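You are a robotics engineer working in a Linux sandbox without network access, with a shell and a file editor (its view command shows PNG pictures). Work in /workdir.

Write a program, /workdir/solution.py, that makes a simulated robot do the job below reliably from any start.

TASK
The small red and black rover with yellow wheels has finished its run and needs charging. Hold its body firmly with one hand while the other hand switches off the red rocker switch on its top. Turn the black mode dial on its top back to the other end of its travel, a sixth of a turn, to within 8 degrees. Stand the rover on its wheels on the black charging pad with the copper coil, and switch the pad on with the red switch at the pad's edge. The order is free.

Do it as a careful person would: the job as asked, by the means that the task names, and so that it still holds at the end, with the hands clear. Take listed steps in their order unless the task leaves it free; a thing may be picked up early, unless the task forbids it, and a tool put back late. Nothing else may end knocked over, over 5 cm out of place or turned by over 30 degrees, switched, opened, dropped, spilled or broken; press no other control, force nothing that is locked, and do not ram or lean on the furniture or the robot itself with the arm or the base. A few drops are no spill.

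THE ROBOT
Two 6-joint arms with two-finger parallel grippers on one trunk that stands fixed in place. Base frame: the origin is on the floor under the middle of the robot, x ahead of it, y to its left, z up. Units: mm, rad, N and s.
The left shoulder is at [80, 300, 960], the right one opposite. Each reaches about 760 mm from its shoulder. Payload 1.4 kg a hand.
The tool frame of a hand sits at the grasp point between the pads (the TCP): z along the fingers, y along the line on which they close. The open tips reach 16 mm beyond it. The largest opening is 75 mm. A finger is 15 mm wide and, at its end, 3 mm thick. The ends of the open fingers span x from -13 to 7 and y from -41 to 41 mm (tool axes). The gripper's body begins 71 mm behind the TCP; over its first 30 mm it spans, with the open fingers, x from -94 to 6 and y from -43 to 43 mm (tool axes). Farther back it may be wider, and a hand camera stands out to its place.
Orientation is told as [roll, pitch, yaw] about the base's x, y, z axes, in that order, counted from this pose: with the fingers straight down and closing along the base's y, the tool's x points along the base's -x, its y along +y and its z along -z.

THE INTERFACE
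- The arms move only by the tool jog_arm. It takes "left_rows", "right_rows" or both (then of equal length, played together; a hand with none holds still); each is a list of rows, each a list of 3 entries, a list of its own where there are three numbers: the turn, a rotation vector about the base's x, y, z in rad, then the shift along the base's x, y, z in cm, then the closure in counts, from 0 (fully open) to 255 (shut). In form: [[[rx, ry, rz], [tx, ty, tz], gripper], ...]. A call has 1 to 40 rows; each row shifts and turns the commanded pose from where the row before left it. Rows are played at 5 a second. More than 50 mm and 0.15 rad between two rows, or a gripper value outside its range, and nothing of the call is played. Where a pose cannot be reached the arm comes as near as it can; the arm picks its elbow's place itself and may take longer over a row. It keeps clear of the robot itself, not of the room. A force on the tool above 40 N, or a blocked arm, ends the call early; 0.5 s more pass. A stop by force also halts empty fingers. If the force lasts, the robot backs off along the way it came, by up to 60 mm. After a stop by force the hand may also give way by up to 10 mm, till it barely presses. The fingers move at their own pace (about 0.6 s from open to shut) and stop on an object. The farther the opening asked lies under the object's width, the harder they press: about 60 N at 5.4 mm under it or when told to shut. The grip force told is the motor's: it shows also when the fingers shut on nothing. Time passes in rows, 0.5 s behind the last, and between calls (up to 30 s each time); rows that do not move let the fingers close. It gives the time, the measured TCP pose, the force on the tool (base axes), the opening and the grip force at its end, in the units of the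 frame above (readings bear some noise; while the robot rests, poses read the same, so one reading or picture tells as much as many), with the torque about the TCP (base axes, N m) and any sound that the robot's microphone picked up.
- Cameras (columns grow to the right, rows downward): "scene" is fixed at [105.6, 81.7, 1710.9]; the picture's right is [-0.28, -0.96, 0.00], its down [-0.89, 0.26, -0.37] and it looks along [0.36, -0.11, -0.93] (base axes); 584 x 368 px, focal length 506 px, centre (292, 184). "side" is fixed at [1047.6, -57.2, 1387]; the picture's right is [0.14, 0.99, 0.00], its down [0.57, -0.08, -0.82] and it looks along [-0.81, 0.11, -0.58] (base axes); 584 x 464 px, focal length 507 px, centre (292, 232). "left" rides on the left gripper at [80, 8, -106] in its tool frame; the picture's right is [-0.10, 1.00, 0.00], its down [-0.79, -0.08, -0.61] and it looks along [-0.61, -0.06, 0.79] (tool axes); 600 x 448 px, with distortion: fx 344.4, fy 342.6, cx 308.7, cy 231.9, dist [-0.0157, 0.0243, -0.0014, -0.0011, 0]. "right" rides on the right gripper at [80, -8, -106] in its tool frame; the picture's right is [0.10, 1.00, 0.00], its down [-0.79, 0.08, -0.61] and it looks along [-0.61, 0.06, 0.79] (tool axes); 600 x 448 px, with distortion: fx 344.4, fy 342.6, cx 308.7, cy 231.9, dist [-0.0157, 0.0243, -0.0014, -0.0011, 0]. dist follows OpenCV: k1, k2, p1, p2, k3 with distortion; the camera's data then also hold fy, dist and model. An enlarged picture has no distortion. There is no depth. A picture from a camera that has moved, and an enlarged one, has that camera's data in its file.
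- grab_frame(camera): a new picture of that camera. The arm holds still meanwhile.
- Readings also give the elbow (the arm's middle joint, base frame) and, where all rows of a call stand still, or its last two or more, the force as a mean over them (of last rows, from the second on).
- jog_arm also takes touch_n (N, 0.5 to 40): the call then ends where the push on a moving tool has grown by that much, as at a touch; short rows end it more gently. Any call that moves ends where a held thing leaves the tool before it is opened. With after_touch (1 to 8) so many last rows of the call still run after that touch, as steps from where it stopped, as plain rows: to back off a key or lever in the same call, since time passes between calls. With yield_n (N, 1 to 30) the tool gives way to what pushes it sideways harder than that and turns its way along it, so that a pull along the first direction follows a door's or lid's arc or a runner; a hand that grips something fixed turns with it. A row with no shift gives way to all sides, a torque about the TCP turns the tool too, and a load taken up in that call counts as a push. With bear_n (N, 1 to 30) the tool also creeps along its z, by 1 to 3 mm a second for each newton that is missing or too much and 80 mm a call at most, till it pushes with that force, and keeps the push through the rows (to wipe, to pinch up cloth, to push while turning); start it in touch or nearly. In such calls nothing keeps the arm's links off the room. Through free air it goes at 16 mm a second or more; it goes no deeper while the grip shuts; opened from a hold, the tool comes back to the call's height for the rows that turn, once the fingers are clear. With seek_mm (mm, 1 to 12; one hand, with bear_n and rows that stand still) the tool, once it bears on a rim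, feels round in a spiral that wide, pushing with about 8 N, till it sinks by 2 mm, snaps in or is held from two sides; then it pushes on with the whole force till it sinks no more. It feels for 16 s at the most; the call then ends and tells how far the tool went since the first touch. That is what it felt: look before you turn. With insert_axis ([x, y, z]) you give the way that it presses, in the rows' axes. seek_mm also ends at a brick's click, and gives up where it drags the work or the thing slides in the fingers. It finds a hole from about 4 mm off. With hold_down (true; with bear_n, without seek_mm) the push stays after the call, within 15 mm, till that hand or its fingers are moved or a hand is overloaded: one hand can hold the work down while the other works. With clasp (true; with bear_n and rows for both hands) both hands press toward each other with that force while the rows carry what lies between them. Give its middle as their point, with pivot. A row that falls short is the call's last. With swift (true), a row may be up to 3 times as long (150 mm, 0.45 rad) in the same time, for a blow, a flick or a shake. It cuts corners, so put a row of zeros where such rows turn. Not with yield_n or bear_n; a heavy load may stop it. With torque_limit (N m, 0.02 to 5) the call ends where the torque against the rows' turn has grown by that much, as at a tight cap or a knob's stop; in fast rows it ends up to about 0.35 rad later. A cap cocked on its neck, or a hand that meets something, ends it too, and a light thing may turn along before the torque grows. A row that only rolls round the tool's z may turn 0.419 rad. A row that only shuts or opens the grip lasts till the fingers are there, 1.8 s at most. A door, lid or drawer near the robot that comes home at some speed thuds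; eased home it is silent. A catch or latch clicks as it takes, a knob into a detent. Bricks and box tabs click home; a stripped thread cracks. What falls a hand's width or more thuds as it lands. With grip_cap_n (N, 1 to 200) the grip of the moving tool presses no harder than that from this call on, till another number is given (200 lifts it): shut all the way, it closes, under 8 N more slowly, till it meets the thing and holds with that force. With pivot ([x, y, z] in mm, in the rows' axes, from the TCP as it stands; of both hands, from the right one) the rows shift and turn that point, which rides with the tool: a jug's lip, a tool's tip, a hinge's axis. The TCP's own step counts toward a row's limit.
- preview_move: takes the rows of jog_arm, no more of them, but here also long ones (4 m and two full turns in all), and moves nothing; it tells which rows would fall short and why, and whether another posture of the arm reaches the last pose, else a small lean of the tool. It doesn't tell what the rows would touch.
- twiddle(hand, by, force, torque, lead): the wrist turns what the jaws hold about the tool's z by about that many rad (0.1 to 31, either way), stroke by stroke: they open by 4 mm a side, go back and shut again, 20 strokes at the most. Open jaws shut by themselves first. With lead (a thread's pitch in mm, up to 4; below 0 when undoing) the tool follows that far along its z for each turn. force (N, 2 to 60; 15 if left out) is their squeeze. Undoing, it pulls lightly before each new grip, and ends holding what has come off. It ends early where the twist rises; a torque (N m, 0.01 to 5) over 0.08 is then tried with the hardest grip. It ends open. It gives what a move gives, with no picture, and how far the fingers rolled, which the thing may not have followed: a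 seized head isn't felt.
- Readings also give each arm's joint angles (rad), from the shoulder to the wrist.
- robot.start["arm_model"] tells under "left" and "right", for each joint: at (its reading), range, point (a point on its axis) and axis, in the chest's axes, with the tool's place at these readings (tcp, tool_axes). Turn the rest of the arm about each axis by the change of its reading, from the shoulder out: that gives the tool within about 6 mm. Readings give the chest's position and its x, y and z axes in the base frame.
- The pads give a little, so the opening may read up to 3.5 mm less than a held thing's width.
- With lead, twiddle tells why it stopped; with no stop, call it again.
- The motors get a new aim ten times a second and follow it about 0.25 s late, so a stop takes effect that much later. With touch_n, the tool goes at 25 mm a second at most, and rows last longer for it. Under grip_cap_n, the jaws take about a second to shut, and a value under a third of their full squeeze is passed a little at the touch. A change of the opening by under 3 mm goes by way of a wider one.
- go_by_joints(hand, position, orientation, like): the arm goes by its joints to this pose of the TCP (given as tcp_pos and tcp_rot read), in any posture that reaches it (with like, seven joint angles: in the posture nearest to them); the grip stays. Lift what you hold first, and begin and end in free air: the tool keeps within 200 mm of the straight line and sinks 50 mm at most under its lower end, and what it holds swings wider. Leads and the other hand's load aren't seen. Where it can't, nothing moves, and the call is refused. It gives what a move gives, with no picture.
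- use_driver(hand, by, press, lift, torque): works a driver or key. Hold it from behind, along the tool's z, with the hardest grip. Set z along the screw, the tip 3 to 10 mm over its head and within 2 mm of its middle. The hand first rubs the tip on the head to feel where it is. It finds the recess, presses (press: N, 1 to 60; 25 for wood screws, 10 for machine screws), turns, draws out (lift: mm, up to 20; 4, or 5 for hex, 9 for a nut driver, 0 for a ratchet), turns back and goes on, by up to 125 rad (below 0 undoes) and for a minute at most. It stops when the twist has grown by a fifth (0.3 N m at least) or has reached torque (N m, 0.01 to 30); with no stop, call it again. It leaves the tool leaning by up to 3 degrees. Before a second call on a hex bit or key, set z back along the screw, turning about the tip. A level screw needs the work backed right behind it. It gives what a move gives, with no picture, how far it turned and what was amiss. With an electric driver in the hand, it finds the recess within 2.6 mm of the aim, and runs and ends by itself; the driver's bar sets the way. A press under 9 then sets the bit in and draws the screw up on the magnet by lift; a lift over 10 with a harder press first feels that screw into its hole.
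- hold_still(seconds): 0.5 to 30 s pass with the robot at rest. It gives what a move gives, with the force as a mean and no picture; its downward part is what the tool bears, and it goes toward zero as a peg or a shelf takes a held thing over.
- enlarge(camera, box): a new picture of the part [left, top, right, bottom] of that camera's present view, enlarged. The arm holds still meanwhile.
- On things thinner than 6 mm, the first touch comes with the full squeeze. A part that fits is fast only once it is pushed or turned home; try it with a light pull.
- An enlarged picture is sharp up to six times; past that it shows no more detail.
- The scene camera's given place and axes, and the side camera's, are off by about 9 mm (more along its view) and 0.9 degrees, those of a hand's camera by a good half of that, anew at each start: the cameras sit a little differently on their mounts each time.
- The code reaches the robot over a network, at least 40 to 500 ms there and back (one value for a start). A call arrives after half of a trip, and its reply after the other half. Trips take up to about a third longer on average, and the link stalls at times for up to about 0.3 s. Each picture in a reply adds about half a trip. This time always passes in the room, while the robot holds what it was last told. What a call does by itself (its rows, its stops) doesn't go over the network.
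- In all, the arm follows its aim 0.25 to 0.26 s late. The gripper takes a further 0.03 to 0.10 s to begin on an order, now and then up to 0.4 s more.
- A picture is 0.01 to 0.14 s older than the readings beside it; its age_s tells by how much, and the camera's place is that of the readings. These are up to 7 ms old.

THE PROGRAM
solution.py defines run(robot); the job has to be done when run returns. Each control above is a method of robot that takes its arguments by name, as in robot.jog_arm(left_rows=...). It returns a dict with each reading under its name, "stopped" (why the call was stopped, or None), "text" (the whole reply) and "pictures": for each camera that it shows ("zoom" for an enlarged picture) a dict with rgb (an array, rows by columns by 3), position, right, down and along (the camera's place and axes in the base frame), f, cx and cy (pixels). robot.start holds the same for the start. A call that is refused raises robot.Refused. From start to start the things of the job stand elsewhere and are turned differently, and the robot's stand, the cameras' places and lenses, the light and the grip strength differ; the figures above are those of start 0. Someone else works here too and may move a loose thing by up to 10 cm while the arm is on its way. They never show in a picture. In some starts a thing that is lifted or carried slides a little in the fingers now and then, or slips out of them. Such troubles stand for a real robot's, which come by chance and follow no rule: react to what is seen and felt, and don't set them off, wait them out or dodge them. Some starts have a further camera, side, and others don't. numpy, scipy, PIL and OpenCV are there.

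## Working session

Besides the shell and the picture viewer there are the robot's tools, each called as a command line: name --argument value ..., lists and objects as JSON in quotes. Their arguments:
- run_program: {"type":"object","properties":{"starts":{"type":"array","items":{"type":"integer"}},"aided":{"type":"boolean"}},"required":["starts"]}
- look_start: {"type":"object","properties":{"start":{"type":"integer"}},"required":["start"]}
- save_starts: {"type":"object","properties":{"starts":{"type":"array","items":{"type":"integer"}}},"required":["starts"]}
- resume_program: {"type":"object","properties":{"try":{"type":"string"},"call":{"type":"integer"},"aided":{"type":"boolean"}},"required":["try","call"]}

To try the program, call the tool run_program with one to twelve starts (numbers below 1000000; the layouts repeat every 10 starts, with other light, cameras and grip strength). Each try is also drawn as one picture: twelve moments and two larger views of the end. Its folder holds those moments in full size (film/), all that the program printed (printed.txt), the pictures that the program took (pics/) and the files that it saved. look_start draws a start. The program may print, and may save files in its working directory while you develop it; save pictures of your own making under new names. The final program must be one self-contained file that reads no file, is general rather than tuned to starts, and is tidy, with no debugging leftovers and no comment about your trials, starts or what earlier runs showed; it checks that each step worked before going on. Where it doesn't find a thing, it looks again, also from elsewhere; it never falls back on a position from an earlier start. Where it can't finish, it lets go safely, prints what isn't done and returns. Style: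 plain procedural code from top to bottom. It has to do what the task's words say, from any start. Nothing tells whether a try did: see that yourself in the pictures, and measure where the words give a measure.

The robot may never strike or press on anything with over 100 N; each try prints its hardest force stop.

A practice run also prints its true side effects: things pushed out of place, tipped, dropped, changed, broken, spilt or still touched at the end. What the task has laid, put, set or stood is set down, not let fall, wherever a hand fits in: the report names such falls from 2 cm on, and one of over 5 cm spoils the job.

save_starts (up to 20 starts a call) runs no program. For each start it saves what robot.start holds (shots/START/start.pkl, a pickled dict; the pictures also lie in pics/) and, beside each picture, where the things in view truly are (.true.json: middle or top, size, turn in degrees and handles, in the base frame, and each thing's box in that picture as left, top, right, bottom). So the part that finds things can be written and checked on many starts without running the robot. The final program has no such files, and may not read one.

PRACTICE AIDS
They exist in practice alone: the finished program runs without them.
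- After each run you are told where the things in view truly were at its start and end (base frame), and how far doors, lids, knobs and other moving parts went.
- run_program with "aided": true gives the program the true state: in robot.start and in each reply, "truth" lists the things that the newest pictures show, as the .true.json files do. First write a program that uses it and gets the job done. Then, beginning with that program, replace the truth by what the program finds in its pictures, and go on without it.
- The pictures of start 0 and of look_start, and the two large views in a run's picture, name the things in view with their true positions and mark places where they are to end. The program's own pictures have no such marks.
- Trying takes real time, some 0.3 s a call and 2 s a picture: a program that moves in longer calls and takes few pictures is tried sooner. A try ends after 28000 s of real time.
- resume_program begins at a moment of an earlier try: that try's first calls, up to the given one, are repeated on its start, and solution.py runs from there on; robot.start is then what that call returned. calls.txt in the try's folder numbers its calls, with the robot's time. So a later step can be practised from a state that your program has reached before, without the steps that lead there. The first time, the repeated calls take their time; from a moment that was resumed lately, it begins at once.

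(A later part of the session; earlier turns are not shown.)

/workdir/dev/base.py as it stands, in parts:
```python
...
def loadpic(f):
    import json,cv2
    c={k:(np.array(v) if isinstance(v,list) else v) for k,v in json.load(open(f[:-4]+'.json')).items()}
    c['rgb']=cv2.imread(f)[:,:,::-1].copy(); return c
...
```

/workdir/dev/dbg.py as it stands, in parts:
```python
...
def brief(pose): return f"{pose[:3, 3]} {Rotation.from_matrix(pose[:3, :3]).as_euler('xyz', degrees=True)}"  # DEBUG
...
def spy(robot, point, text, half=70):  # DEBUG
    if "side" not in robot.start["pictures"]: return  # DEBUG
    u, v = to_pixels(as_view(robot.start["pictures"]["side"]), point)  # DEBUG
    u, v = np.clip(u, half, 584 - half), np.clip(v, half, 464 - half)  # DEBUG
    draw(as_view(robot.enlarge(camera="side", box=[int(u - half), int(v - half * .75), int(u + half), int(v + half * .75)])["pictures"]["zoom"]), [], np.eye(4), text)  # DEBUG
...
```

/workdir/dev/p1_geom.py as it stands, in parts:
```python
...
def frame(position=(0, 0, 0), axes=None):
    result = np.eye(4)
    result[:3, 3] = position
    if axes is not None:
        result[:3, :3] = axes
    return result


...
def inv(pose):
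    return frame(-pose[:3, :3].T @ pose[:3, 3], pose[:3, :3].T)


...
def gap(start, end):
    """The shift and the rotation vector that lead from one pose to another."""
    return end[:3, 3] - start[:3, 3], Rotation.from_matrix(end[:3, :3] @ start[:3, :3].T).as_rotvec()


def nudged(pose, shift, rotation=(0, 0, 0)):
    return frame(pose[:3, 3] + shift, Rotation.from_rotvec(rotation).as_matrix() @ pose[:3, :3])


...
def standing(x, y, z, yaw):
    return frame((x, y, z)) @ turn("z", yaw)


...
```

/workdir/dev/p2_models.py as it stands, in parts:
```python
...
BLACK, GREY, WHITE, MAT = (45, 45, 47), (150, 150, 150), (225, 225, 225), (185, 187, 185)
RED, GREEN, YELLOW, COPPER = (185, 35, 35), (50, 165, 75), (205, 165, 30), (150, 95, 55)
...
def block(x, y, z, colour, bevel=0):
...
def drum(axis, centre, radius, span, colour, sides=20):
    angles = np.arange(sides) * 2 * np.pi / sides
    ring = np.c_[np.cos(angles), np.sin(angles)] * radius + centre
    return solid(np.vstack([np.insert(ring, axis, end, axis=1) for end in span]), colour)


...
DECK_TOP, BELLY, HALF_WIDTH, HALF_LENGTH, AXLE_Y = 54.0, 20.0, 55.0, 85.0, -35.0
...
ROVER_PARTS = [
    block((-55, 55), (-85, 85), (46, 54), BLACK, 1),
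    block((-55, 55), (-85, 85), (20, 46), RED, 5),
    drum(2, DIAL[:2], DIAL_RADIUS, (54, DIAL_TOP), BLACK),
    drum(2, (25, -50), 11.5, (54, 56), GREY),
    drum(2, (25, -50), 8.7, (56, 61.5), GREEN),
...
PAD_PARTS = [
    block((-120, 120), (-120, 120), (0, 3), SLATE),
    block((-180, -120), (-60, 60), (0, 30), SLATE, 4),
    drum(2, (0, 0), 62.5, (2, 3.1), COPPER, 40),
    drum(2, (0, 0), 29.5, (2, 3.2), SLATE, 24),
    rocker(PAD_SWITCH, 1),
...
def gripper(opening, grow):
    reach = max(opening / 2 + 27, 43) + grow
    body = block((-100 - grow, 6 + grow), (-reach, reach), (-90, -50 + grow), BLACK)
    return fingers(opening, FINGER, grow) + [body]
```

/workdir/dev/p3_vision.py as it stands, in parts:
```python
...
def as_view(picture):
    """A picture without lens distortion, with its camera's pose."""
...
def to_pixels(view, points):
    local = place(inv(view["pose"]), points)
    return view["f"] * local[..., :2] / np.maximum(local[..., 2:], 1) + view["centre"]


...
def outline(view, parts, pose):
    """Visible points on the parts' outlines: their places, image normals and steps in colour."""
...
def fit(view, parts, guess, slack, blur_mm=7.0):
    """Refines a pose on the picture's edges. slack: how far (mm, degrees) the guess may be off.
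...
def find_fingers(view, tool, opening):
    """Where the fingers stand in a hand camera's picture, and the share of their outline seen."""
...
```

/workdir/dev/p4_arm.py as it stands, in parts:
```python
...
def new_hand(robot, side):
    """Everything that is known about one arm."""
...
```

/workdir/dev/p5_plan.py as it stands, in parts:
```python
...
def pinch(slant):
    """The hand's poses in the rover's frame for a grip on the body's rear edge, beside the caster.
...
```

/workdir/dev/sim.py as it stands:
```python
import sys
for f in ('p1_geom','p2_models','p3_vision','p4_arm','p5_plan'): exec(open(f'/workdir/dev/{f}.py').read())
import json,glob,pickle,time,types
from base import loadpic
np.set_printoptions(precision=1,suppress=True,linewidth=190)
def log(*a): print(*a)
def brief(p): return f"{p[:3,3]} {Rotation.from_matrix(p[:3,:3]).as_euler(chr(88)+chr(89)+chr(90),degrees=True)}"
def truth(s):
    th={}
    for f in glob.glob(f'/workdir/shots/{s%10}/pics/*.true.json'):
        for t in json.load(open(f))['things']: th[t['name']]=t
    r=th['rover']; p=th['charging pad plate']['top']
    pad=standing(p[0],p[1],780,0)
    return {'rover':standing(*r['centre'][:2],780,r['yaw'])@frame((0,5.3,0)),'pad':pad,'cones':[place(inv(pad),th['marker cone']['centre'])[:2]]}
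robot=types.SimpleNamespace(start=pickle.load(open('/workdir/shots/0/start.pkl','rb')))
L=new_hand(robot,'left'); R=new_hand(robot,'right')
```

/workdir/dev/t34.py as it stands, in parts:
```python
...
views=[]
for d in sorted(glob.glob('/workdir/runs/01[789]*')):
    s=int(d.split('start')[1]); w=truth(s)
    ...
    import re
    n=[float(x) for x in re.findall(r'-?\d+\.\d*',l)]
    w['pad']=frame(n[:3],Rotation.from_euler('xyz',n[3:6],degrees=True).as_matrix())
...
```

run_program --starts '[31,33,35,37]'

```text
start 31: the program ran to its end; ended at 248 s after 140 calls; force stops 0; side effects: none; picture: runs/023_start31/film.png
truly, at the start (base frame, mm): rover middle [535.0, 281.0, 807.0], turned 8.0 degrees; rover power switch middle [507.0, 242.0, 836.0], turned to 12.0 degrees (shut -12.0, open 12.0); rover mode dial middle [529.0, 326.0, 844.0], turned to 60.0 degrees (shut 0.0, open 60.0); charging pad plate top [530.0, -100.0, 783.0], turned 0.0 degrees; charging pad power switch middle [380.0, -81.0, 812.0], turned to -12.0 degrees (shut -12.0, open 12.0); marker cone middle [510.0, 516.0, 824.0], turned 51.0 degrees; rover right wheel middle [472.0, 242.0, 812.0], turned to 0.0 degrees (shut 0.0, open 360.0)
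truly, at the end (base frame, mm): rover middle [537.0, -95.0, 810.0], turned 1.0 degrees; rover power switch middle [505.0, -130.0, 839.0], turned to -12.0 degrees (shut -12.0, open 12.0); rover mode dial middle [537.0, -49.0, 847.0], turned to 0.1 degrees (shut 0.0, open 60.0); charging pad plate top [530.0, -100.0, 783.0], turned 0.0 degrees; charging pad power switch middle [380.0, -79.0, 812.0], turned to 12.0 degrees (shut -12.0, open 12.0); marker cone middle [510.0, 516.0, 824.0], turned 51.0 degrees
truly, parts that move: rover power switch turns from -12 (shut) to 12 (open) degrees: 12 at the start, -12 to 12 on the way, -12 at the end; rover mode dial turns from 0 (shut) to 60 (open) degrees: 60 at the start, -0 to 60 on the way, 0.1 at the end; charging pad power switch turns from -12 (shut) to 12 (open) degrees: -12 at the start, -12 to 12 on the way, 12 at the end; rover right wheel turns from 0 (shut) to 360 (open) degrees: 0 at the start, 0 to 126.9 on the way, 125.3 at the end; rover go button slides from 0 (shut) to 3 (open) mm: -0 at the start, -0 to -0 on the way, -0 at the end; rover left wheel turns from 0 (shut) to 360 (open) degrees: 0 at the start, 0 to 492.4 on the way, 492.4 at the end
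A step failed: the rover is not where it was seen before.
A step failed: the rover may have been moved.
A step failed: the rover is not where it was seen before.
The rover is off, its dial is back, and it is charging.

start 33: the program ran to its end; ended at 312 s after 146 calls; force stops 0; side effects: none; picture: runs/023_start33/film.png
truly, at the start (base frame, mm): rover middle [588.0, 44.0, 807.0], turned 2.0 degrees; rover power switch middle [556.0, 9.0, 836.0], turned to 12.0 degrees (shut -12.0, open 12.0); rover mode dial middle [586.0, 90.0, 844.0], turned to 60.0 degrees (shut 0.0, open 60.0); charging pad plate top [530.0, -200.0, 783.0], turned 0.0 degrees; charging pad power switch middle [380.0, -181.0, 812.0], turned to -12.0 degrees (shut -12.0, open 12.0); marker cone middle [510.0, 292.0, 824.0], turned 51.0 degrees; rover right wheel middle [521.0, 13.0, 812.0], turned to 0.0 degrees (shut 0.0, open 360.0); rover go button middle [615.0, 1.0, 838.0], slid to -0.0 (shut 0.0, open 3.0); rover left wheel middle [657.0, 17.0, 812.0], turned to 0.0 degrees (shut 0.0, open 360.0)
truly, at the end (base frame, mm): rover middle [530.0, -191.0, 810.0], turned 3.0 degrees; rover power switch middle [499.0, -228.0, 839.0], turned to -12.0 degrees (shut -12.0, open 12.0); rover mode dial middle [528.0, -146.0, 847.0], turned to 0.0 degrees (shut 0.0, open 60.0); charging pad plate top [530.0, -200.0, 783.0], turned 0.0 degrees; charging pad power switch middle [380.0, -179.0, 812.0], turned to 12.0 degrees (shut -12.0, open 12.0); marker cone middle [510.0, 292.0, 824.0], turned 51.0 degrees; rover right wheel middle [463.0, -224.0, 815.0], turned to 104.5 degrees (shut 0.0, open 360.0); rover go button middle [557.0, -235.0, 841.0], slid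 to -0.0 (shut 0.0, open 3.0)
truly, parts that move: rover power switch turns from -12 (shut) to 12 (open) degrees: 12 at the start, -12 to 12 on the way, -12 at the end; rover mode dial turns from 0 (shut) to 60 (open) degrees: 60 at the start, -0 to 60 on the way, 0 at the end; charging pad power switch turns from -12 (shut) to 12 (open) degrees: -12 at the start, -12 to 12 on the way, 12 at the end; rover right wheel turns from 0 (shut) to 360 (open) degrees: 0 at the start, 0 to 105.8 on the way, 104.5 at the end; rover go button slides from 0 (shut) to 3 (open) mm: -0 at the start, -0 to -0 on the way, -0 at the end; rover left wheel turns from 0 (shut) to 360 (open) degrees: 0 at the start, -0.1 to 230.7 on the way, 230.7 at the end
A step failed: the rover is not where it was seen before.
A step failed: the rover may have been moved.
A step failed: the right arm cannot reach where it is needed.
The rover is off, its dial is back, and it is charging.

start 35: the program ran to its end; ended at 282 s after 149 calls; force stops 0; side effects: none; picture: runs/023_start35/film.png
truly, at the start (base frame, mm): rover middle [603.0, 171.0, 807.0], turned 38.0 degrees; rover power switch middle [598.0, 124.0, 836.0], turned to 12.0 degrees (shut -12.0, open 12.0); rover mode dial middle [575.0, 207.0, 844.0], turned to 60.0 degrees (shut 0.0, open 60.0); charging pad plate top [530.0, -100.0, 783.0], turned 0.0 degrees; charging pad power switch middle [380.0, -81.0, 812.0], turned to -12.0 degrees (shut -12.0, open 12.0); marker cone middle [510.0, 488.0, 824.0], turned 51.0 degrees; rover right wheel middle [568.0, 106.0, 812.0], turned to 0.0 degrees (shut 0.0, open 360.0); rover go button middle [650.0, 151.0, 838.0], slid to -0.0 (shut 0.0, open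 3.0); rover left wheel middle [675.0, 189.0, 812.0], turned to 0.0 degrees (shut 0.0, open 360.0)
truly, at the end (base frame, mm): rover middle [520.0, -90.0, 810.0], turned 4.0 degrees; rover power switch middle [490.0, -128.0, 839.0], turned to -12.0 degrees (shut -12.0, open 12.0); rover mode dial middle [517.0, -45.0, 847.0], turned to 0.0 degrees (shut 0.0, open 60.0); charging pad plate top [530.0, -100.0, 783.0], turned 0.0 degrees; charging pad power switch middle [380.0, -79.0, 812.0], turned to 12.0 degrees (shut -12.0, open 12.0); marker cone middle [510.0, 488.0, 824.0], turned 51.0 degrees
truly, parts that move: rover power switch turns from -12 (shut) to 12 (open) degrees: 12 at the start, -12 to 12 on the way, -12 at the end; rover mode dial turns from 0 (shut) to 60 (open) degrees: 60 at the start, -0 to 60 on the way, 0 at the end; charging pad power switch turns from -12 (shut) to 12 (open) degrees: -12 at the start, -12 to 12 on the way, 12 at the end; rover right wheel turns from 0 (shut) to 360 (open) degrees: 0 at the start, -0.6 to 81.5 on the way, 81.3 at the end; rover go button slides from 0 (shut) to 3 (open) mm: -0 at the start, -0 to -0 on the way, -0 at the end; rover left wheel turns from 0 (shut) to 360 (open) degrees: 0 at the start, -0.1 to 200.4 on the way, 199.1 at the end
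A step failed: the rover may have been moved.
A step failed: the rover may have been moved.
A step failed: the left arm was stopped in row 10 (left hand): the held thing left the tool; the commanded pose is now the measured one.
The rover is off, its dial is back, and it is charging.

start 37: the program ran to its end; ended at 231 s after 122 calls; force stops 0; side effects: none; picture: runs/023_start37/film.png
truly, at the start (base frame, mm): rover middle [542.0, 221.0, 807.0], turned -18.0 degrees; rover power switch middle [500.0, 198.0, 836.0], turned to 12.0 degrees (shut -12.0, open 12.0); rover mode dial middle [556.0, 264.0, 844.0], turned to 60.0 degrees (shut 0.0, open 60.0); charging pad plate top [530.0, -150.0, 783.0], turned 0.0 degrees; charging pad power switch middle [380.0, -131.0, 812.0], turned to -12.0 degrees (shut -12.0, open 12.0); rover right wheel middle [468.0, 213.0, 812.0], turned to 0.0 degrees (shut 0.0, open 360.0); rover go button middle [552.0, 171.0, 838.0], slid to -0.0 (shut 0.0, open 3.0); marker cone middle [510.0, 462.0, 824.0], turned 51.0 degrees; rover left wheel middle [598.0, 172.0, 812.0], turned to 0.0 degrees (shut 0.0, open 360.0)
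truly, at the end (base frame, mm): rover middle [526.0, -148.0, 810.0], turned 3.0 degrees; rover power switch middle [495.0, -185.0, 839.0], turned to -12.0 degrees (shut -12.0, open 12.0); rover mode dial middle [523.0, -103.0, 847.0], turned to 0.0 degrees (shut 0.0, open 60.0); charging pad plate top [530.0, -150.0, 783.0], turned 0.0 degrees; charging pad power switch middle [380.0, -129.0, 812.0], turned to 12.0 degrees (shut -12.0, open 12.0); marker cone middle [510.0, 462.0, 824.0], turned 51.0 degrees; rover right wheel middle [460.0, -182.0, 815.0], turned to 17.4 degrees (shut 0.0, open 360.0)
truly, parts that move: rover power switch turns from -12 (shut) to 12 (open) degrees: 12 at the start, -12 to 12 on the way, -12 at the end; rover mode dial turns from 0 (shut) to 60 (open) degrees: 60 at the start, -0 to 60 on the way, 0 at the end; charging pad power switch turns from -12 (shut) to 12 (open) degrees: -12 at the start, -12 to 12 on the way, 12 at the end; rover right wheel turns from 0 (shut) to 360 (open) degrees: 0 at the start, -3.1 to 19 on the way, 17.4 at the end; rover go button slides from 0 (shut) to 3 (open) mm: -0 at the start, -0 to -0 on the way, -0 at the end; rover left wheel turns from 0 (shut) to 360 (open) degrees: 0 at the start, 0 to 435.7 on the way, 435.7 at the end
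A step failed: the rover is not where it was seen before.
A step failed: the rover is not where it was seen before.
The rover is off, its dial is back, and it is charging.
```

```bash
cd /workdir; dev/lg.sh runs/023*; grep -n -B32 -A10 "held thing" runs/023_start35/log.txt | cut -c1-220 | head -90
```

```text
== runs/023_start31
#0f.77 #1f.91 #2f.97 
 S rover 5 387 -2 0 0 8 
 !! TROUBLE forced move 69 236#5l.84[37 81 4] 
 !! TROUBLE the rover is not where it was seen before
 S rover 5 387 -2 0 0 8 swing(1 -1 0 0 0 0) #8l.84[0 25 3] 
 !! TROUBLE the rover may have been moved
 S rover 5 387 -2 0 0 8 #11l.82[0 25 4] plan(left -80 -35 39 0 -20 0 -5 76 4 sc 20) 
 !! TROUBLE forced late move 42 160#12a.06[0 4 5] 
 !! TROUBLE the rover is not where it was seen before
 S rover 5 387 -2 0 0 8 #15l.84[0 25 3] plan(left -80 -35 39 0 -20 0 -5 76 4 sc 20) #16a.61[-3 -2 4] 
 S rover 0 89 5 -1 0 6 #20l.63[-9 14 6] #21a.53[4 -2 0] swing(0 0 0 0 0 0) #24l.83[-16 25 -3] #25a.73[4 -1 1] press2(0 -1 -2) #27a.67[0 1 1] lamp(58 42) #28a.68[-2 2 -4] dial(-31 152) #30a.64[0 0 0] dial(29 155) 
 S rover 8 14 10 1 0 1 #33l.85[-16 17 -4] #34a.84[0 1 -1] press2(1 2 -4) swing(1 0 2 0 0 0) #36a.82[0 -2 0] lamp(238 59) 
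 S rover 8 14 10 1 0 1 
== runs/023_start33
#0f.96 #1f.98 
 S rover 57 251 0 0 0 2 
 !! TROUBLE forced move 53 228#4l.80[44 65 17] 
 !! TROUBLE the rover is not where it was seen before
 S rover 57 251 0 0 0 2 swing(0 0 0 0 0 0) #7l.72[8 16 2] plan(right -80 -35 39 0 -20 0 -5 76 4 sc 20) #8l.71[7 25 18] 
 !! TROUBLE the rover may have been moved
 S rover 57 251 0 0 0 2 #11l.68[7 16 2] plan(right -80 -35 39 0 -20 0 -5 76 4 sc 20) #12l.73[7 25 18] plan(right -80 -35 39 0 -20 0 -5 76 4 sc 20) 
 !! TROUBLE forced late move 37 340
 !! TROUBLE the right arm cannot reach where it is needed
 S rover 57 251 0 0 0 2 #15l.70[8 17 2] plan(right -80 -35 39 0 -20 0 -5 76 4 sc 20) #16l.73[7 26 18] plan(right -80 -35 39 0 -20 0 -5 76 4 sc 20) #17a.61[-1 1 -2] 
 S rover -7 76 5 -2 0 5 #21l.62[17 7 -3] #22a.47[3 -8 -4] F18 #25l.80[12 24 9] #26a.75[-2 -4 -3] press2(0 -2 -3) #28a.70[0 0 1] lamp(64 46) #29a.73[0 5 -3] dial(-29 138) #31a.72[1 -4 1] dial(30 168) 
 S rover -1 13 4 -1 0 3 #35l.88[7 18 13] #36a.86[-2 1 -3] press2(2 1 -3) #38a.87[0 0 0] lamp(247 68) 
 S rover -1 13 4 0 0 3 
== runs/023_start35
#0f.95 #1f.97 
 S rover 70 275 0 0 0 38 
 !! TROUBLE forced move 72 67#4l.63[-42 -52 -3] 
 !! TROUBLE the rover may have been moved
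 S rover 70 275 0 0 0 38 #7l.76[-10 15 2] 
 !! TROUBLE the rover may have been moved
 S rover 70 275 0 0 0 38 #10l.74[-10 15 2] plan(left -84 -34 38 -11 -20 4 -5 76 4 sc 19) 
 !! TROUBLE forced late move 28 25#11a.63[-20 -16 8] 
 S rover -15 74 3 -3 0 4 #15l.58[3 0 -9] #16a.45[4 -11 -2] 
 !! TROUBLE the left arm was stopped in row 10 (left hand): the held thing left the tool; the commanded pose is now the measured one
 S rover -16 76 3 -2 0 5 swing(-1 -1 0 0 0 0) #20l.60[4 0 -9] #21a.40[4 -13 -2] #24l.81[-8 12 4] #25a.71[3 0 1] press2(0 0 -3) swing(0 0 0 0 0 0) #27a.67[0 1 1] lamp(55 40) #28a.68[-3 3 -4] dial(-30 141) swing(-1 0 -1 0 0 0) #30a.70[0 -2 1] dial(31 135) 
 S rover -10 14 1 -1 0 4 #34l.90[-11 -3 6] #35a.86[2 1 1] press2(0 1 -3) swing(0 0 0 0 0 0) #37a.84[0 2 0] lamp(236 60) 
 S rover -10 14 2 -1 0 4 
== runs/023_start37
#0f.95 #1f.97 
 S rover 14 377 -1 0 0 -18 
 !! TROUBLE forced move 90 237#4l.84[44 81 -23] 
 !! TROUBLE the rover is not where it was seen before
 S rover 14 377 -1 0 0 -18 #7l.88[-7 5 -20] plan(left -84 -34 38 -11 -20 4 -5 76 4 sc 19) 
 !! TROUBLE forced late move 70 303#8a.04[-7 -1 -1] 
 !! TROUBLE the rover is not where it was seen before
 S rover 14 377 -1 0 0 -18 #11l.88[-7 5 -20] plan(left -84 -34 38 -11 -20 4 -5 76 4 sc 19) #12a.64[6 1 1] 
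 S rover -12 73 4 -2 0 5 #16l.64[-1 13 -11] #17a.53[3 3 -2] #20l.92[2 11 -17] #21a.78[-1 -2 1] press2(-1 0 -5) #23a.71[0 1 0] lamp(69 41) #24a.77[3 1 -1] dial(-30 150) #26a.77[1 -3 0] dial(30 155) 
 S rover -4 6 3 -1 0 3 #29l.82[2 20 -16] swing(1 0 0 0 0 0) #30a.85[1 -1 -1] press2(-1 1 -3) #32a.81[0 -2 0] lamp(252 65) 
 S rover -4 6 3 -1 0 3 
79-    l [441.5 -64.1 819.7] lag [  1.1   2.1 -14.3] F [-1.2  0.1  4.4] w 63.1 57.8 
80-    l [441.6 -64.8 819.1] lag [-0.4  2.3 -9. ] F [-1.1  0.4  1.9] w 74.9 0.1 
81-    l [430.6 -62.7 876.5] lag [-0.8 -3.3 10.9] F [-1.5  2.6 -2.5] w 74.9 0.0 
82-  travel left (0.1, 0) 4 35 [-0.82, 0.5, 1.28, 1.36, 1.57, -0.04]
83-    l [301.4 562.3 958.3] lag [-2.7 -1.6  2.6] F [4. 2. 1.] w 74.9 0.0 
84-  shot 13 scene 0.89 [ 538.3 -105.9  771.4] [-0.3 -0.2 -0.2]
85-  shot 14 scene 0.92 [523.5 -31.9 774.3] [-2.9 -0.6  3.7]
86-survey pad [ 538.3 -105.9  771.4] [ 0.   0.  -0.2] rover [-15.1  74.    3.3] [-2.6 -0.4  3.9] [array([-22., 582.])]
87-ROUND 3 {'standing the rover on the pad', 'switching the pad on', 'turning the dial back', 'switching the rover off'}
88-  pinch scores [10. 21. 32. 45. 53. 47. 42. 37. 33. 29. 26.]
89-  travel left (0.1, 0.1) 2 24 [0.13, 0.7, 1.73, -0.05, 0.49, 0.82]
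90-    l [491.6  80.4 900.1] lag [-2.4 -1.2 -4.5] F [-2.9  0.3  1.4] w 74.9 0.0 
91-  still [-0.1  0.   0. ] [0. 0. 0.]
92-  shot 15 look 0.58 0.58 0.58 [526.8 -32.4 762.4] [ 2.  -0.2  5. ]
93-  off [ 3.3 -0.5 -9. ] [ 2.  -0.1  1.3]
94-  pinch scores [21. 31. 43. 55. 53. 47. 42. 37. 33. 29. 26.]
95-    l [539.3  75.3 835.6] lag [-0.5 -1.9 -5. ] F [-8.7  0.8  2.9] w 74.9 0.0 
96-    settle [ 2.5 -1.1  2.8] [-0.1 -0.2  0.3] [ 0. -1.  9.  2. -1. -4.]
97-    l [543.7  74.8 839.9] lag [-1.8 -2.6 -4.2] F [1.3 0.2 0.9] w 74.9 0.1 
98-    settle [-1.9 -0.6 -1.5] [0.1 0.4 0. ] [ 2. -1.  3.  1.  2.  0.]
99-  still [-0.1 -0.4 -0.2] [-0.   0.1 -0. ]
100-  shot 16 again 0.45 [530.5 -43.2 760.5] [ 2.1 -0.5  5.4]
101-  off [  3.7 -10.8  -1.9] [ 0.1 -0.3  0.4]
102-    l [544.7  64.2 811.9] lag [-1.1 -2.7 -5.9] F [-2.3  1.2  2.7] w 74.9 0.0 
103-    settle [-0.1 -0.9 -0.1] [-0.3  0.  -0. ] [ 2. -1.  3.  1.  2.  0.]
104-    l [559.1  16.8 812.4] lag [-2.7 -5.6 -8.4] F [-4.1  2.5  2.4] w 74.9 0.0 
105-    settle [-1.6 -3.8 -2.4] [-0.2  0.2 -0.3] [ 2. -1.  3.  1.  2.  0.]
106-    l [559.6  13.4 812.3] lag [ -5.1  -6.1 -10.6] F [-6.7  4.1  4.1] w 74.8 0.0 
107-    settle [-2.1 -0.4 -2.3] [ 0.3  0.3 -0.2] [ 9.  7. -1. -6.  2.  6.]
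108-    l [557.8  10.6 812.3] lag [ -6.   -3.5 -13.6] F [-5.8  2.1  3.5] w 74.8 0.1 
109-    unsettled [-0.3  2.4 -2.3] [0.2 0.5 0.2]
110-  shot 17 inside [0. 0. 0.] [0. 0. 0.]
111:    l [552.2  14.7 821.1] lag [-1.8  4.2 -2.7] F [-0.5  0.3 -0.1] w 36.1 1.9 stopped in row 10 (left hand): the held thing left the tool; the commanded pose is now the measured one
112-    l [551.9  14.6 820.3] lag [0.3 0.1 0.8] F [ 0.5  0.7 -1.2] w 37.4 0.9 
113-    l [558.8  13.6 812.8] lag [ 1.3 -2.5  4.3] F [-1.8  0.9 -1.6] w 75.1 0.1 
114-    l [499.6  61.8 896. ] lag [-3.2 -1.2  4.2] F [ 5.4 -0.6 -1.5] w 75.1 0.0 
115:TROUBLE the left arm was stopped in row 10 (left hand): the held thing left the tool; the commanded pose is now the measured one
116-  travel left (0.1, 0.1) 0 25 [-0.82, 0.5, 1.28, 1.36, 1.57, -0.04]
117-    l [299.5 561.1 958.2] lag [-1.   0.6 -1.3] F [-3.8 -4.9 -2.4] w 75.1 0.1 
118-  shot 18 scene 0.90 [ 538.2 -105.9  771.6] [-0.3 -0.2 -0.2]
119-  shot 19 scene 0.92 [523.  -29.8 774. ] [-2.5 -0.7  4.5]
120-survey pad [ 538.2 -105.9  771.6] [ 0.   0.  -0.2] rover [-15.6  76.    2.9] [-2.2 -0.5  4.8] [array([-22., 582.])]
121-ROUND 4 {'standing the rover on the pad', 'switching the pad on', 'turning the dial back', 'switching the rover off'}
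122-  pinch scores [12. 23. 35. 47. 50. 44. 39. 34. 30. 26. 23.]
123-  travel left (0.1, 0.1) 1 24 [0.13, 0.69, 1.76, -0.08, 0.5, 0.84]
124-    l [491.3  83.4 901.8] lag [-2.1 -4.3 -3.9] F [-5.9 -0.2  1.2] w 75.1 0.0 
125-  still [-0.6 -0.8 -0.1] [-0.  -0.  -0.1]
```

```bash
cd /workdir/dev; cat > t35.py <<'E'
from sim import *
def views(pat):
    for d in sorted(glob.glob(pat)):
        try: f=open(d+'/views.pkl','rb')
        except FileNotFoundError: continue
        k=0
        while True:
            try: kind,v,name,guess,pose,share=pickle.load(f)
            except EOFError: break
            v['image']=v['image'].astype(np.float32); k+=1
            yield d.split('/')[-1],k,kind,v,name,guess,pose,share
if __name__=='__main__':
  rng=np.random.default_rng(0)
  for d,k,kind,v,name,guess,pose,share in views('/workdir/runs/023*'):
    if kind!='again' or share<.2: continue
    parts=PAD_PARTS if name=='pad' else ROVER_PARTS
    p2,s2=fit(v,parts,pose,(8,2),3)
    wrong=[]
    for i in range(12):
        a=rng.uniform(0,6.28); r=rng.uniform(15,60)
        g=nudged(pose,(r*np.cos(a),r*np.sin(a),0),(0,0,rng.uniform(-.15,.15)))
        p,s=fit(v,parts,g,(8,2),6)
        e=np.linalg.norm(gap(p,pose)[0])
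        if e>5: wrong.append((round(s,2),round(e)))
    print(d[4:],k,name,'%.2f'%share,gap(guess,pose)[0],'2nd %.2f'%s2,gap(pose,p2)[0],np.degrees(gap(pose,p2)[1]),[(float(a),b) for a,b in sorted(wrong)[-2:]])
E
python3 t35.py
```

```text
start31 6 rover 0.61 [-2.9 -1.9  4.4] 2nd 0.61 [-0. -0.  0.] [-0. -0. -0.] [(0.22, 50), (0.24, 17)]
start31 8 rover 0.53 [ 4.4 -1.7 -0.3] 2nd 0.51 [ 0.3 -0.3  0. ] [-0.1  0.2 -0.3] [(0.47, 38), (0.48, 35)]
start31 10 rover 0.73 [ 3.9 -1.4  0.7] 2nd 0.74 [ 0.  0. -0.] [ 0. -0. -0.] [(0.16, 28), (0.17, 58)]
start31 11 rover 0.67 [0.1 1.4 0.8] 2nd 0.67 [ 0.1  0.1 -0. ] [ 0.1 -0.   0. ] [(0.18, 15), (0.2, 32)]
start31 12 rover 0.68 [-1.7  1.6 -3.6] 2nd 0.68 [-0.  0. -0.] [0. 0. 0.] [(0.24, 58), (0.26, 8)]
start31 13 rover 0.64 [ 0.3  0.1 -0.2] 2nd 0.64 [ 0. -0. -0.] [ 0. -0. -0.] [(0.13, 46), (0.32, 8)]
start31 15 pad 0.84 [ 0.1  1.3 -1. ] 2nd 0.84 [-0.  -0.  -0.1] [ 0.  0. -0.] [(0.3, 38), (0.31, 58)]
start31 16 pad 0.82 [ 0.2 -1.9 -0.5] 2nd 0.83 [-0. -0. -0.] [-0.  0. -0.] [(0.19, 45), (0.27, 28)]
start33 8 rover 0.61 [-1.2  1.  -2.4] 2nd 0.61 [-0.  0.  0.] [0. 0. 0.] [(0.18, 24), (0.18, 45)]
start33 10 rover 0.47 [ 2.7 -8.  -4.4] 2nd 0.46 [ 0.3 -0.3 -0. ] [-0.1  0.2 -0.2] [(0.39, 25), (0.41, 18)]
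start33 12 rover 0.75 [-1.8 -3.9 -2.6] 2nd 0.75 [ 0.  -0.1  0. ] [-0.1 -0.  -0. ] [(0.31, 32), (0.36, 11)]
start33 13 rover 0.70 [-0.   0.4  1. ] 2nd 0.70 [0. 0. 0.] [ 0. -0.  0.] [(0.2, 49), (0.26, 28)]
start33 14 rover 0.73 [-0.2  5.4 -3.2] 2nd 0.72 [-0.   0.1  0. ] [0.1 0.  0. ] [(0.16, 31), (0.26, 11)]
start33 15 rover 0.72 [ 0.7 -3.9  0.7] 2nd 0.71 [0. 0. 0.] [ 0.1 -0.   0. ] [(0.17, 36), (0.2, 36)]
start33 17 pad 0.86 [-2.4  1.1 -2.7] 2nd 0.86 [-0. -0. -0.] [ 0.  0. -0.] [(0.31, 25), (0.39, 32)]
start33 18 pad 0.87 [ 0.1 -0.4  0.2] 2nd 0.87 [-0.  0. -0.] [-0.  0.  0.] [(0.31, 25), (0.32, 25)]
start35 4 rover 0.63 [-20.1 -15.9   8.2] 2nd 0.63 [-0.1 -0.   0.1] [ 0. -0.  0.] [(0.14, 27), (0.22, 24)]
start35 6 rover 0.45 [  3.7 -10.8  -1.9] 2nd 0.45 [ 0.3 -0.4 -0.1] [-0.1  0.  -0. ] [(0.39, 33), (0.49, 36)]
start35 8 rover 0.40 [  4.3 -12.7  -2. ] 2nd 0.34 [10.1 -8.8 -4.9] [-1.5 -2.3 -2.1] [(0.42, 40), (0.42, 42)]
start35 10 rover 0.71 [ 3.1 -0.5  0.6] 2nd 0.71 [ 0.1  0.1 -0. ] [ 0.1 -0.1  0. ] [(0.22, 27), (0.24, 32)]
start35 11 rover 0.67 [0.3 0.9 1.2] 2nd 0.66 [ 0.1  0.1 -0.1] [ 0.1 -0.1  0. ] [(0.17, 27), (0.2, 29)]
start35 12 rover 0.68 [-2.8  3.  -3.5] 2nd 0.68 [-0.1  0.1  0.1] [0.1 0.  0. ] [(0.32, 15), (0.33, 13)]
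start35 13 rover 0.70 [-0.2 -1.9  0.7] 2nd 0.71 [-0.  0. -0.] [ 0.  0. -0.] [(0.16, 30), (0.18, 23)]
start35 15 pad 0.86 [2.2 0.9 0.6] 2nd 0.86 [ 0. -0.  0.] [ 0. -0. -0.] [(0.26, 25), (0.31, 41)]
start35 16 pad 0.84 [-0.5  1.9 -0.2] 2nd 0.84 [-0.  0. -0.] [-0.  0.  0.] [(0.33, 41), (0.34, 38)]
start37 5 rover 0.64 [5.8 0.8 0.6] 2nd 0.64 [ 0.1 -0.  -0. ] [ 0.  -0.1  0. ] [(0.29, 9), (0.43, 18)]
start37 7 rover 0.53 [ 3.2  2.8 -1.6] 2nd 0.53 [0. 0. 0.] [0. 0. 0.] [(0.46, 22), (0.47, 37)]
start37 9 rover 0.78 [-0.6 -2.4  0.7] 2nd 0.78 [0. 0. 0.] [ 0. -0. -0.] [(0.13, 48), (0.22, 25)]
start37 10 rover 0.71 [-0.5  0.8  0.3] 2nd 0.72 [ 0.   0.1 -0. ] [ 0.1 -0.   0. ] [(0.25, 25), (0.26, 25)]
start37 11 rover 0.77 [ 3.4  1.4 -0.8] 2nd 0.77 [0. 0. 0.] [ 0.1 -0.   0. ] [(0.2, 21), (0.22, 17)]
start37 12 rover 0.77 [ 1.2 -2.9  0.2] 2nd 0.77 [ 0. -0. -0.] [ 0. -0. -0.] [(0.3, 13), (0.31, 5)]
start37 14 pad 0.85 [ 1.1 -1.1 -0.7] 2nd 0.85 [-0.  -0.  -0.1] [ 0.  0. -0.] [(0.24, 63), (0.33, 34)]
start37 15 pad 0.81 [ 0.4 -1.7 -0.2] 2nd 0.81 [-0.  -0.  -0.1] [-0.  0. -0.] [(0.3, 49), (0.33, 33)]
```

```bash
cd /workdir/dev; cat > t36.py <<'E'
from t35 import *
ims=[]
for d,k,kind,v,name,guess,pose,share in views('/workdir/runs/023_start35'):
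    if k in (5,6,8):
        im=cv2.resize(v['image'][:,:,::-1].astype(np.uint8),None,fx=3,fy=3,interpolation=cv2.INTER_CUBIC)
        pts=outline(v,ROVER_PARTS,pose)[0]
        for u in to_pixels(v,pts): cv2.circle(im,tuple(np.round((u*3+1)*16).astype(int)),16,(255,255,0),-1,cv2.LINE_AA,4)
        ims.append(im[0:800,700:1350] if k!=5 else im[0:800,850:1500])
        print(k,len(pts),brief(inv(pose)@v['pose']))
cv2.imwrite('/tmp/m.png',np.hstack(ims))
E
python3 t36.py
```

```text
5 323 [-115.9  218.2  160.2] [106.7  44.6 -87.2]
6 311 [-68.5 214.5 102.2] [107.5  45.9 -86. ]
8 322 [-71.8 217.3 100. ] [106.7  44.5 -84.6]
```

View /tmp/m.png

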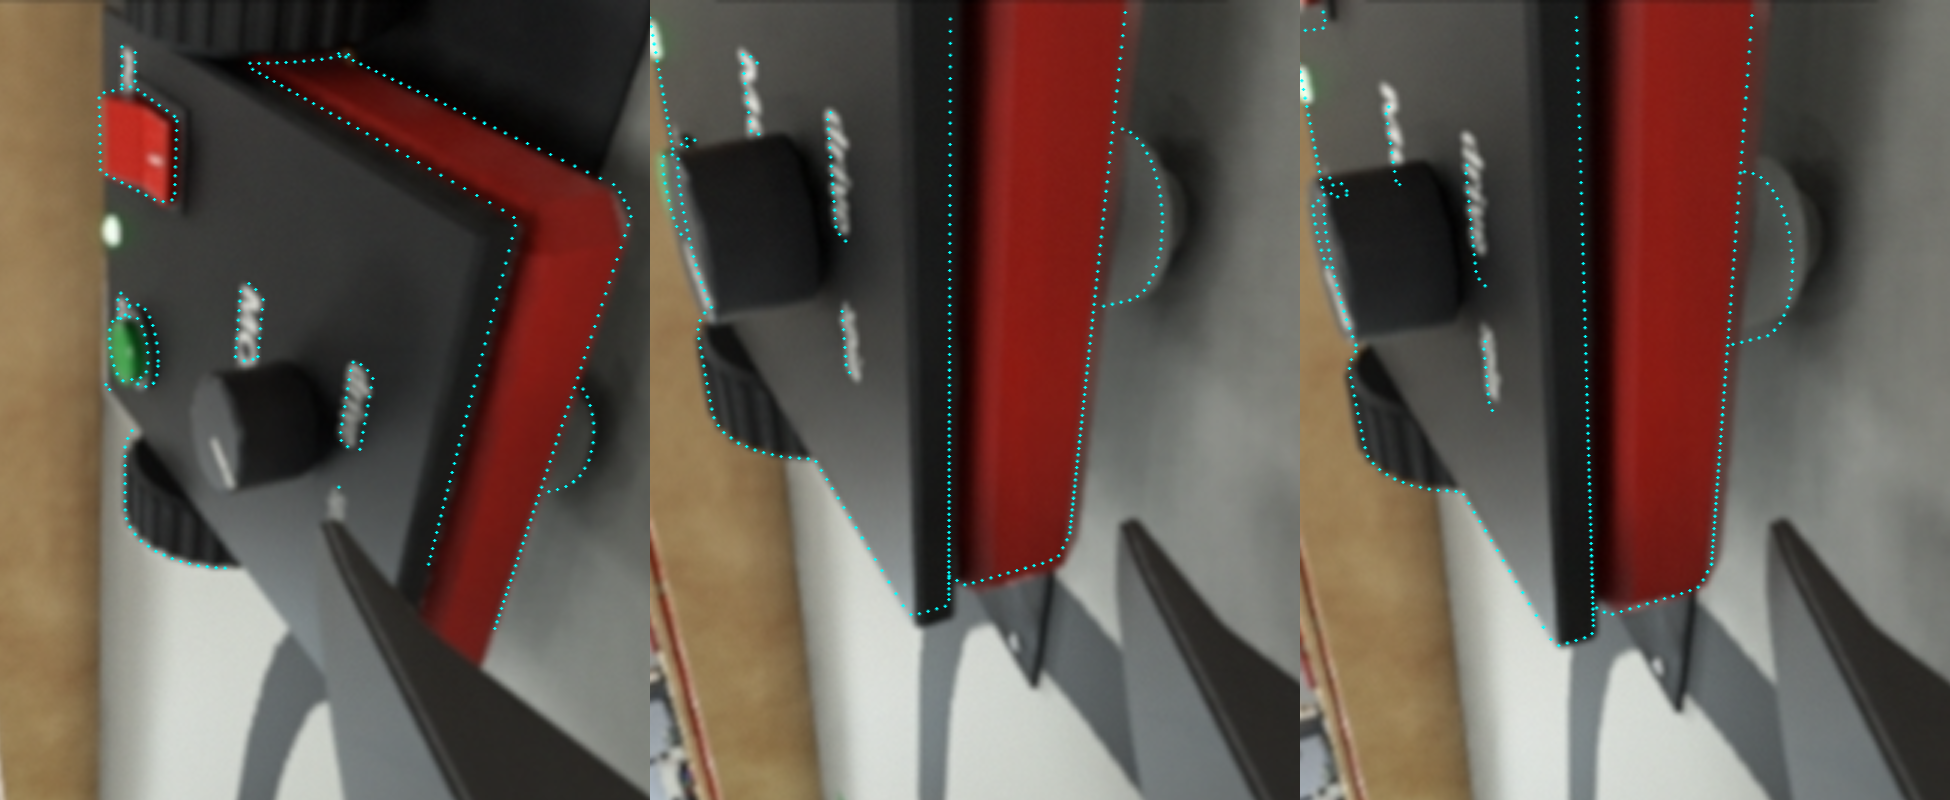

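```bash
cd /workdir/dev; cat > t37.py <<'E'
from sim import *
import re
out=[]
for d in sorted(glob.glob('/workdir/runs/01[789]*')+glob.glob('/workdir/runs/02[123]*')):
    lefts=sorted(glob.glob(d+'/pics/*_left.png'))
    lines=open(d+'/log.txt').read().split('\n')
    nfing=0
    idx=[i for i,l in enumerate(lines) if 'pinch scores' in l][-1]
    shot=[l for l in lines[:idx] if re.match(r'\s+shot \d+ look',l)][-1]
    n=[float(x) for x in re.findall(r'-?\d+\.\d*',shot[shot.index('['):])]
    pose=frame(n[:3],Rotation.from_euler('xyz',n[3:6],degrees=True).as_matrix())
    sv=[l for l in lines[:idx] if l.startswith('survey')][-1]
    m=[float(x) for x in re.findall(r'-?\d+\.\d*',sv)]
    pad=standing(*m[:3],m[5])
    rov=pad@standing(m[6],m[7],0,m[11])
    pad=pose@inv(rov)@pad
    st=pickle.load(open('/workdir/shots/%s/start.pkl'%d.split('start')[1],'rb'))
    h=new_hand(types.SimpleNamespace(start=st),'left')
    v0=as_view(st['pictures']['left']); mount=inv(h['pose'])@v0['pose']
    vc=as_view(loadpic(lefts[1])); tool=vc['pose']@inv(mount)
    t,s=find_fingers(dict(vc,image=np.maximum(vc['image'],v0['image'])),tool,75)
    eye=inv(t)@vc['pose']
    vs=[]
    for f in lefts[-2:]:
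        v=as_view(loadpic(f)); tool=v['pose']@inv(mount)
        vs.append(dict(v,image=v['image'].astype(np.uint8),pose=tool@eye,pad=pad,screens=[(gripper(75,3),tool)]))
    out.append((d.split('/')[-1],vs,pose)); print(d[-11:],'%.2f'%s,end='; ')
pickle.dump(out,open('/tmp/pinch.pkl','wb'))
E
python3 t37.py; cat > t38.py <<'E'
from sim import *
from multiprocessing import Pool
data=pickle.load(open('/tmp/pinch.pkl','rb'))
for _,vs,_ in data:
    for v in vs: v['image']=v['image'].astype(np.float32)
def variant(band=None,caster=True,bev=5,lo=20,top=False):
    p=list(ROVER_PARTS)
    p[1]=block((-55,55),(-85,85),(lo,46),RED,bev)
    if not caster: del p[5]
    if band: p.append(block((-55.05,55.05),(-85.05,85.05),(band,46),BLACK))
    return p
def one(a):
    i,kw,slack=a; parts=variant(**kw); d,vs,pose=data[i]
    p1,s1=fit(vs[0],parts,pose,(20,6),5)
    p2,s2=fit(vs[1],parts,p1,slack,6)
    at=frame((31,70,37))
    return np.r_[s1,s2,(inv(pose@at)@p1@at)[:3,3],(inv(p1@at)@p2@at)[:3,3]]
if __name__=='__main__':
  with Pool(4) as P:
    for kw,slack in eval(sys.argv[1]):
        r=np.array(P.map(one,[(i,kw,slack) for i in range(len(data))]))
        print(kw,slack,'shares %.2f(%.2f) %.2f(%.2f)'%(r[:,0].mean(),r[:,0].min(),r[:,1].mean(),r[:,1].min()),'look moved',r[:,2:5].mean(0),'again mean',r[:,5:].mean(0),'sd',r[:,5:].std(0),'max',np.abs(r[:,5:]).max(0))
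E
python3 t38.py "[({},(8,2)),({},(2,1)),(dict(band=44.5),(8,2)),(dict(band=43.5),(8,2)),(dict(band=42.5),(8,2)),(dict(band=43.5,caster=False),(8,2)),(dict(band=43.5,caster=False,bev=3),(8,2)),(dict(band=43.5,caster=False,bev=7),(8,2))]"
```

```text
/017_start0 0.95; /017_start4 0.83; 018_start10 0.97; 018_start11 0.77; 018_start12 0.95; 018_start14 0.91; 018_start16 0.96; 019_start13 0.93; 019_start15 0.96; 019_start17 0.93; 019_start18 0.88; 019_start19 0.91; 019_start21 0.78; 019_start22 0.94; 021_start19 0.91; 022_start22 0.94; 022_start24 0.90; 022_start25 0.98; 022_start26 0.98; 022_start27 0.92; 022_start28 0.95; 022_start29 0.91; 022_start30 0.93; 023_start31 0.78; 023_start33 0.96; 023_start35 0.96; 023_start37 0.93; {} (8, 2) shares 0.68(0.59) 0.50(0.37) look moved [-0.  -0.2  0. ] again mean [ 3.4 -3.7 -0.8] sd [2.3 4.2 2.2] max [ 8.3 13.7  5.6]
{} (2, 1) shares 0.68(0.59) 0.51(0.41) look moved [-0.  -0.2  0. ] again mean [ 1.5 -2.  -0. ] sd [2.  2.9 1.9] max [6.4 8.2 4. ]
{'band': 44.5} (8, 2) shares 0.72(0.62) 0.52(0.39) look moved [-0.2  0.2  0.7] again mean [ 4.7 -4.5 -2. ] sd [2.3 4.2 2.7] max [ 8.5 13.1  7.3]
{'band': 43.5} (8, 2) shares 0.72(0.64) 0.60(0.44) look moved [-0.2  0.   0.8] again mean [ 4.4 -4.4 -1.9] sd [2.8 3.8 2.7] max [ 9.9 11.3  7.2]
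{'band': 42.5} (8, 2) shares 0.69(0.60) 0.64(0.54) look moved [ 0.  -0.1  0.7] again mean [ 3.2 -3.9 -1.2] sd [2.5 4.7 2.4] max [ 7.6 15.   5.9]
{'band': 43.5, 'caster': False} (8, 2) shares 0.75(0.66) 0.66(0.51) look moved [-0.2  0.   0.8] again mean [ 5.2 -5.3 -2.3] sd [2.3 4.9 2.5] max [10.  18.7  7.1]
{'band': 43.5, 'caster': False, 'bev': 3} (8, 2) shares 0.75(0.66) 0.57(0.45) look moved [ 1.2 -2.4 -0.6] again mean [ 6.3 -6.5 -2.2] sd [3.1 5.7 2.8] max [12.  21.6  8. ]
{'band': 43.5, 'caster': False, 'bev': 7} (8, 2) shares 0.68(0.60) 0.69(0.56) look moved [-1.6  2.7  2.1] again mean [ 2.9 -3.4 -1.8] sd [2.5 4.6 2.2] max [ 7.4 14.5  6.3]
```

```bash
cd /workdir/dev; python3 - <<'E'
s=open('t38.py').read()
a=s.index('def variant'); b=s.index('def one')
s=s[:a]+'''def variant(band=43,bev=5,lo=20,hw=55,hl=85,dw=55,dl=85,wr=31.5,top=54):
    p=list(ROVER_PARTS)
    p[0]=block((-dw,dw),(-dl,dl),(band,top),BLACK,1)
    p[1]=block((-hw,hw),(-hl,hl),(lo,48),RED,bev)
    for i,side in ((12,-1),(15,1)): p[i]=drum(0, (AXLE_Y, 32), wr, (side * 56, side * 78), BLACK, 28)
    del p[5]
    return p
'''+s[b:]
open('t39.py','w').write(s)
E
python3 t39.py "[(k,(8,2)) for k in ({},dict(band=44),dict(bev=6),dict(lo=19),dict(lo=21),dict(hw=54),dict(hw=56),dict(dw=56,hw=56),dict(dw=54,hw=54),dict(wr=32.5),dict(wr=30.5),dict(dl=84),dict(dl=86,hl=86),dict(dl=84,hl=84))]+[({},(2,1)),({},(1.5,.5))]"
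```

```text
{} (8, 2) shares 0.75(0.64) 0.66(0.49) look moved [-0.2  0.1  0.8] again mean [ 5.1 -5.  -2.1] sd [2.6 5.1 2.4] max [ 9.9 18.3  7. ]
{'band': 44} (8, 2) shares 0.74(0.61) 0.55(0.44) look moved [-0.2  0.2  0.6] again mean [ 4.9 -4.6 -1.9] sd [2.5 4.6 2.5] max [ 8.8 14.2  7.5]
{'bev': 6} (8, 2) shares 0.74(0.64) 0.69(0.52) look moved [-1.   1.4  1.5] again mean [ 4.2 -4.3 -2.1] sd [2.6 4.8 2.3] max [ 8.5 17.   6.8]
{'lo': 19} (8, 2) shares 0.75(0.66) 0.59(0.44) look moved [ 0.5 -1.1  0.1] again mean [ 7.6 -7.  -2.7] sd [3.3 5.7 2.7] max [15.6 20.1  8.3]
{'lo': 21} (8, 2) shares 0.74(0.64) 0.71(0.57) look moved [-0.9  1.3  1.5] again mean [ 3.  -3.4 -1.7] sd [2.5 4.4 2.2] max [ 7.6 14.7  6.2]
{'hw': 54} (8, 2) shares 0.73(0.60) 0.65(0.50) look moved [-0.7  0.5  1.1] again mean [ 6.  -5.6 -2.6] sd [2.6 5.  2.4] max [ 9.4 18.   8.2]
{'hw': 56} (8, 2) shares 0.74(0.65) 0.66(0.51) look moved [ 0.6 -0.5  0.3] again mean [ 3.9 -4.6 -1.7] sd [2.5 4.4 2.3] max [ 8.6 17.6  6.6]
{'dw': 56, 'hw': 56} (8, 2) shares 0.74(0.63) 0.67(0.50) look moved [ 1.  -0.9 -0.1] again mean [ 3.5 -4.4 -1.5] sd [2.4 4.5 2.5] max [ 8.1 16.7  6.1]
{'dw': 54, 'hw': 54} (8, 2) shares 0.75(0.63) 0.64(0.49) look moved [-1.5  1.1  1.7] again mean [ 7.  -6.2 -3.1] sd [2.7 5.3 2.6] max [11.8 19.8  8.4]
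{'wr': 32.5} (8, 2) shares 0.74(0.63) 0.65(0.49) look moved [-0.1 -0.2  0.4] again mean [ 5.9 -5.4 -2.1] sd [2.4 4.7 2.4] max [10.6 17.3  7.1]
{'wr': 30.5} (8, 2) shares 0.75(0.66) 0.65(0.51) look moved [-0.3  0.4  1.2] again mean [ 4.7 -5.  -2.4] sd [2.7 5.1 2.4] max [10.  18.9  7.3]
{'dl': 84} (8, 2) shares 0.74(0.61) 0.59(0.47) look moved [-0.  -0.1  0.4] again mean [ 5.6 -5.4 -2.2] sd [3.1 5.4 2.6] max [12.6 19.9  7.6]
{'dl': 86, 'hl': 86} (8, 2) shares 0.75(0.65) 0.67(0.52) look moved [ 0.1 -1.1  0.3] again mean [ 5.5 -5.6 -2.2] sd [2.4 4.9 2.5] max [10.  18.5  7. ]
{'dl': 84, 'hl': 84} (8, 2) shares 0.73(0.63) 0.63(0.50) look moved [-0.6  1.3  1.2] again mean [ 5.  -5.  -2.4] sd [2.9 5.3 2.4] max [10.6 19.2  7.1]
{} (2, 1) shares 0.75(0.64) 0.63(0.44) look moved [-0.2  0.1  0.8] again mean [ 2.  -2.1 -0.8] sd [2.5 2.8 2.1] max [7.4 6.9 5.1]
{} (1.5, 0.5) shares 0.75(0.64) 0.62(0.44) look moved [-0.2  0.1  0.8] again mean [ 1.2 -1.3 -0.5] sd [2.4 2.4 2.1] max [5.8 5.7 4.8]
```

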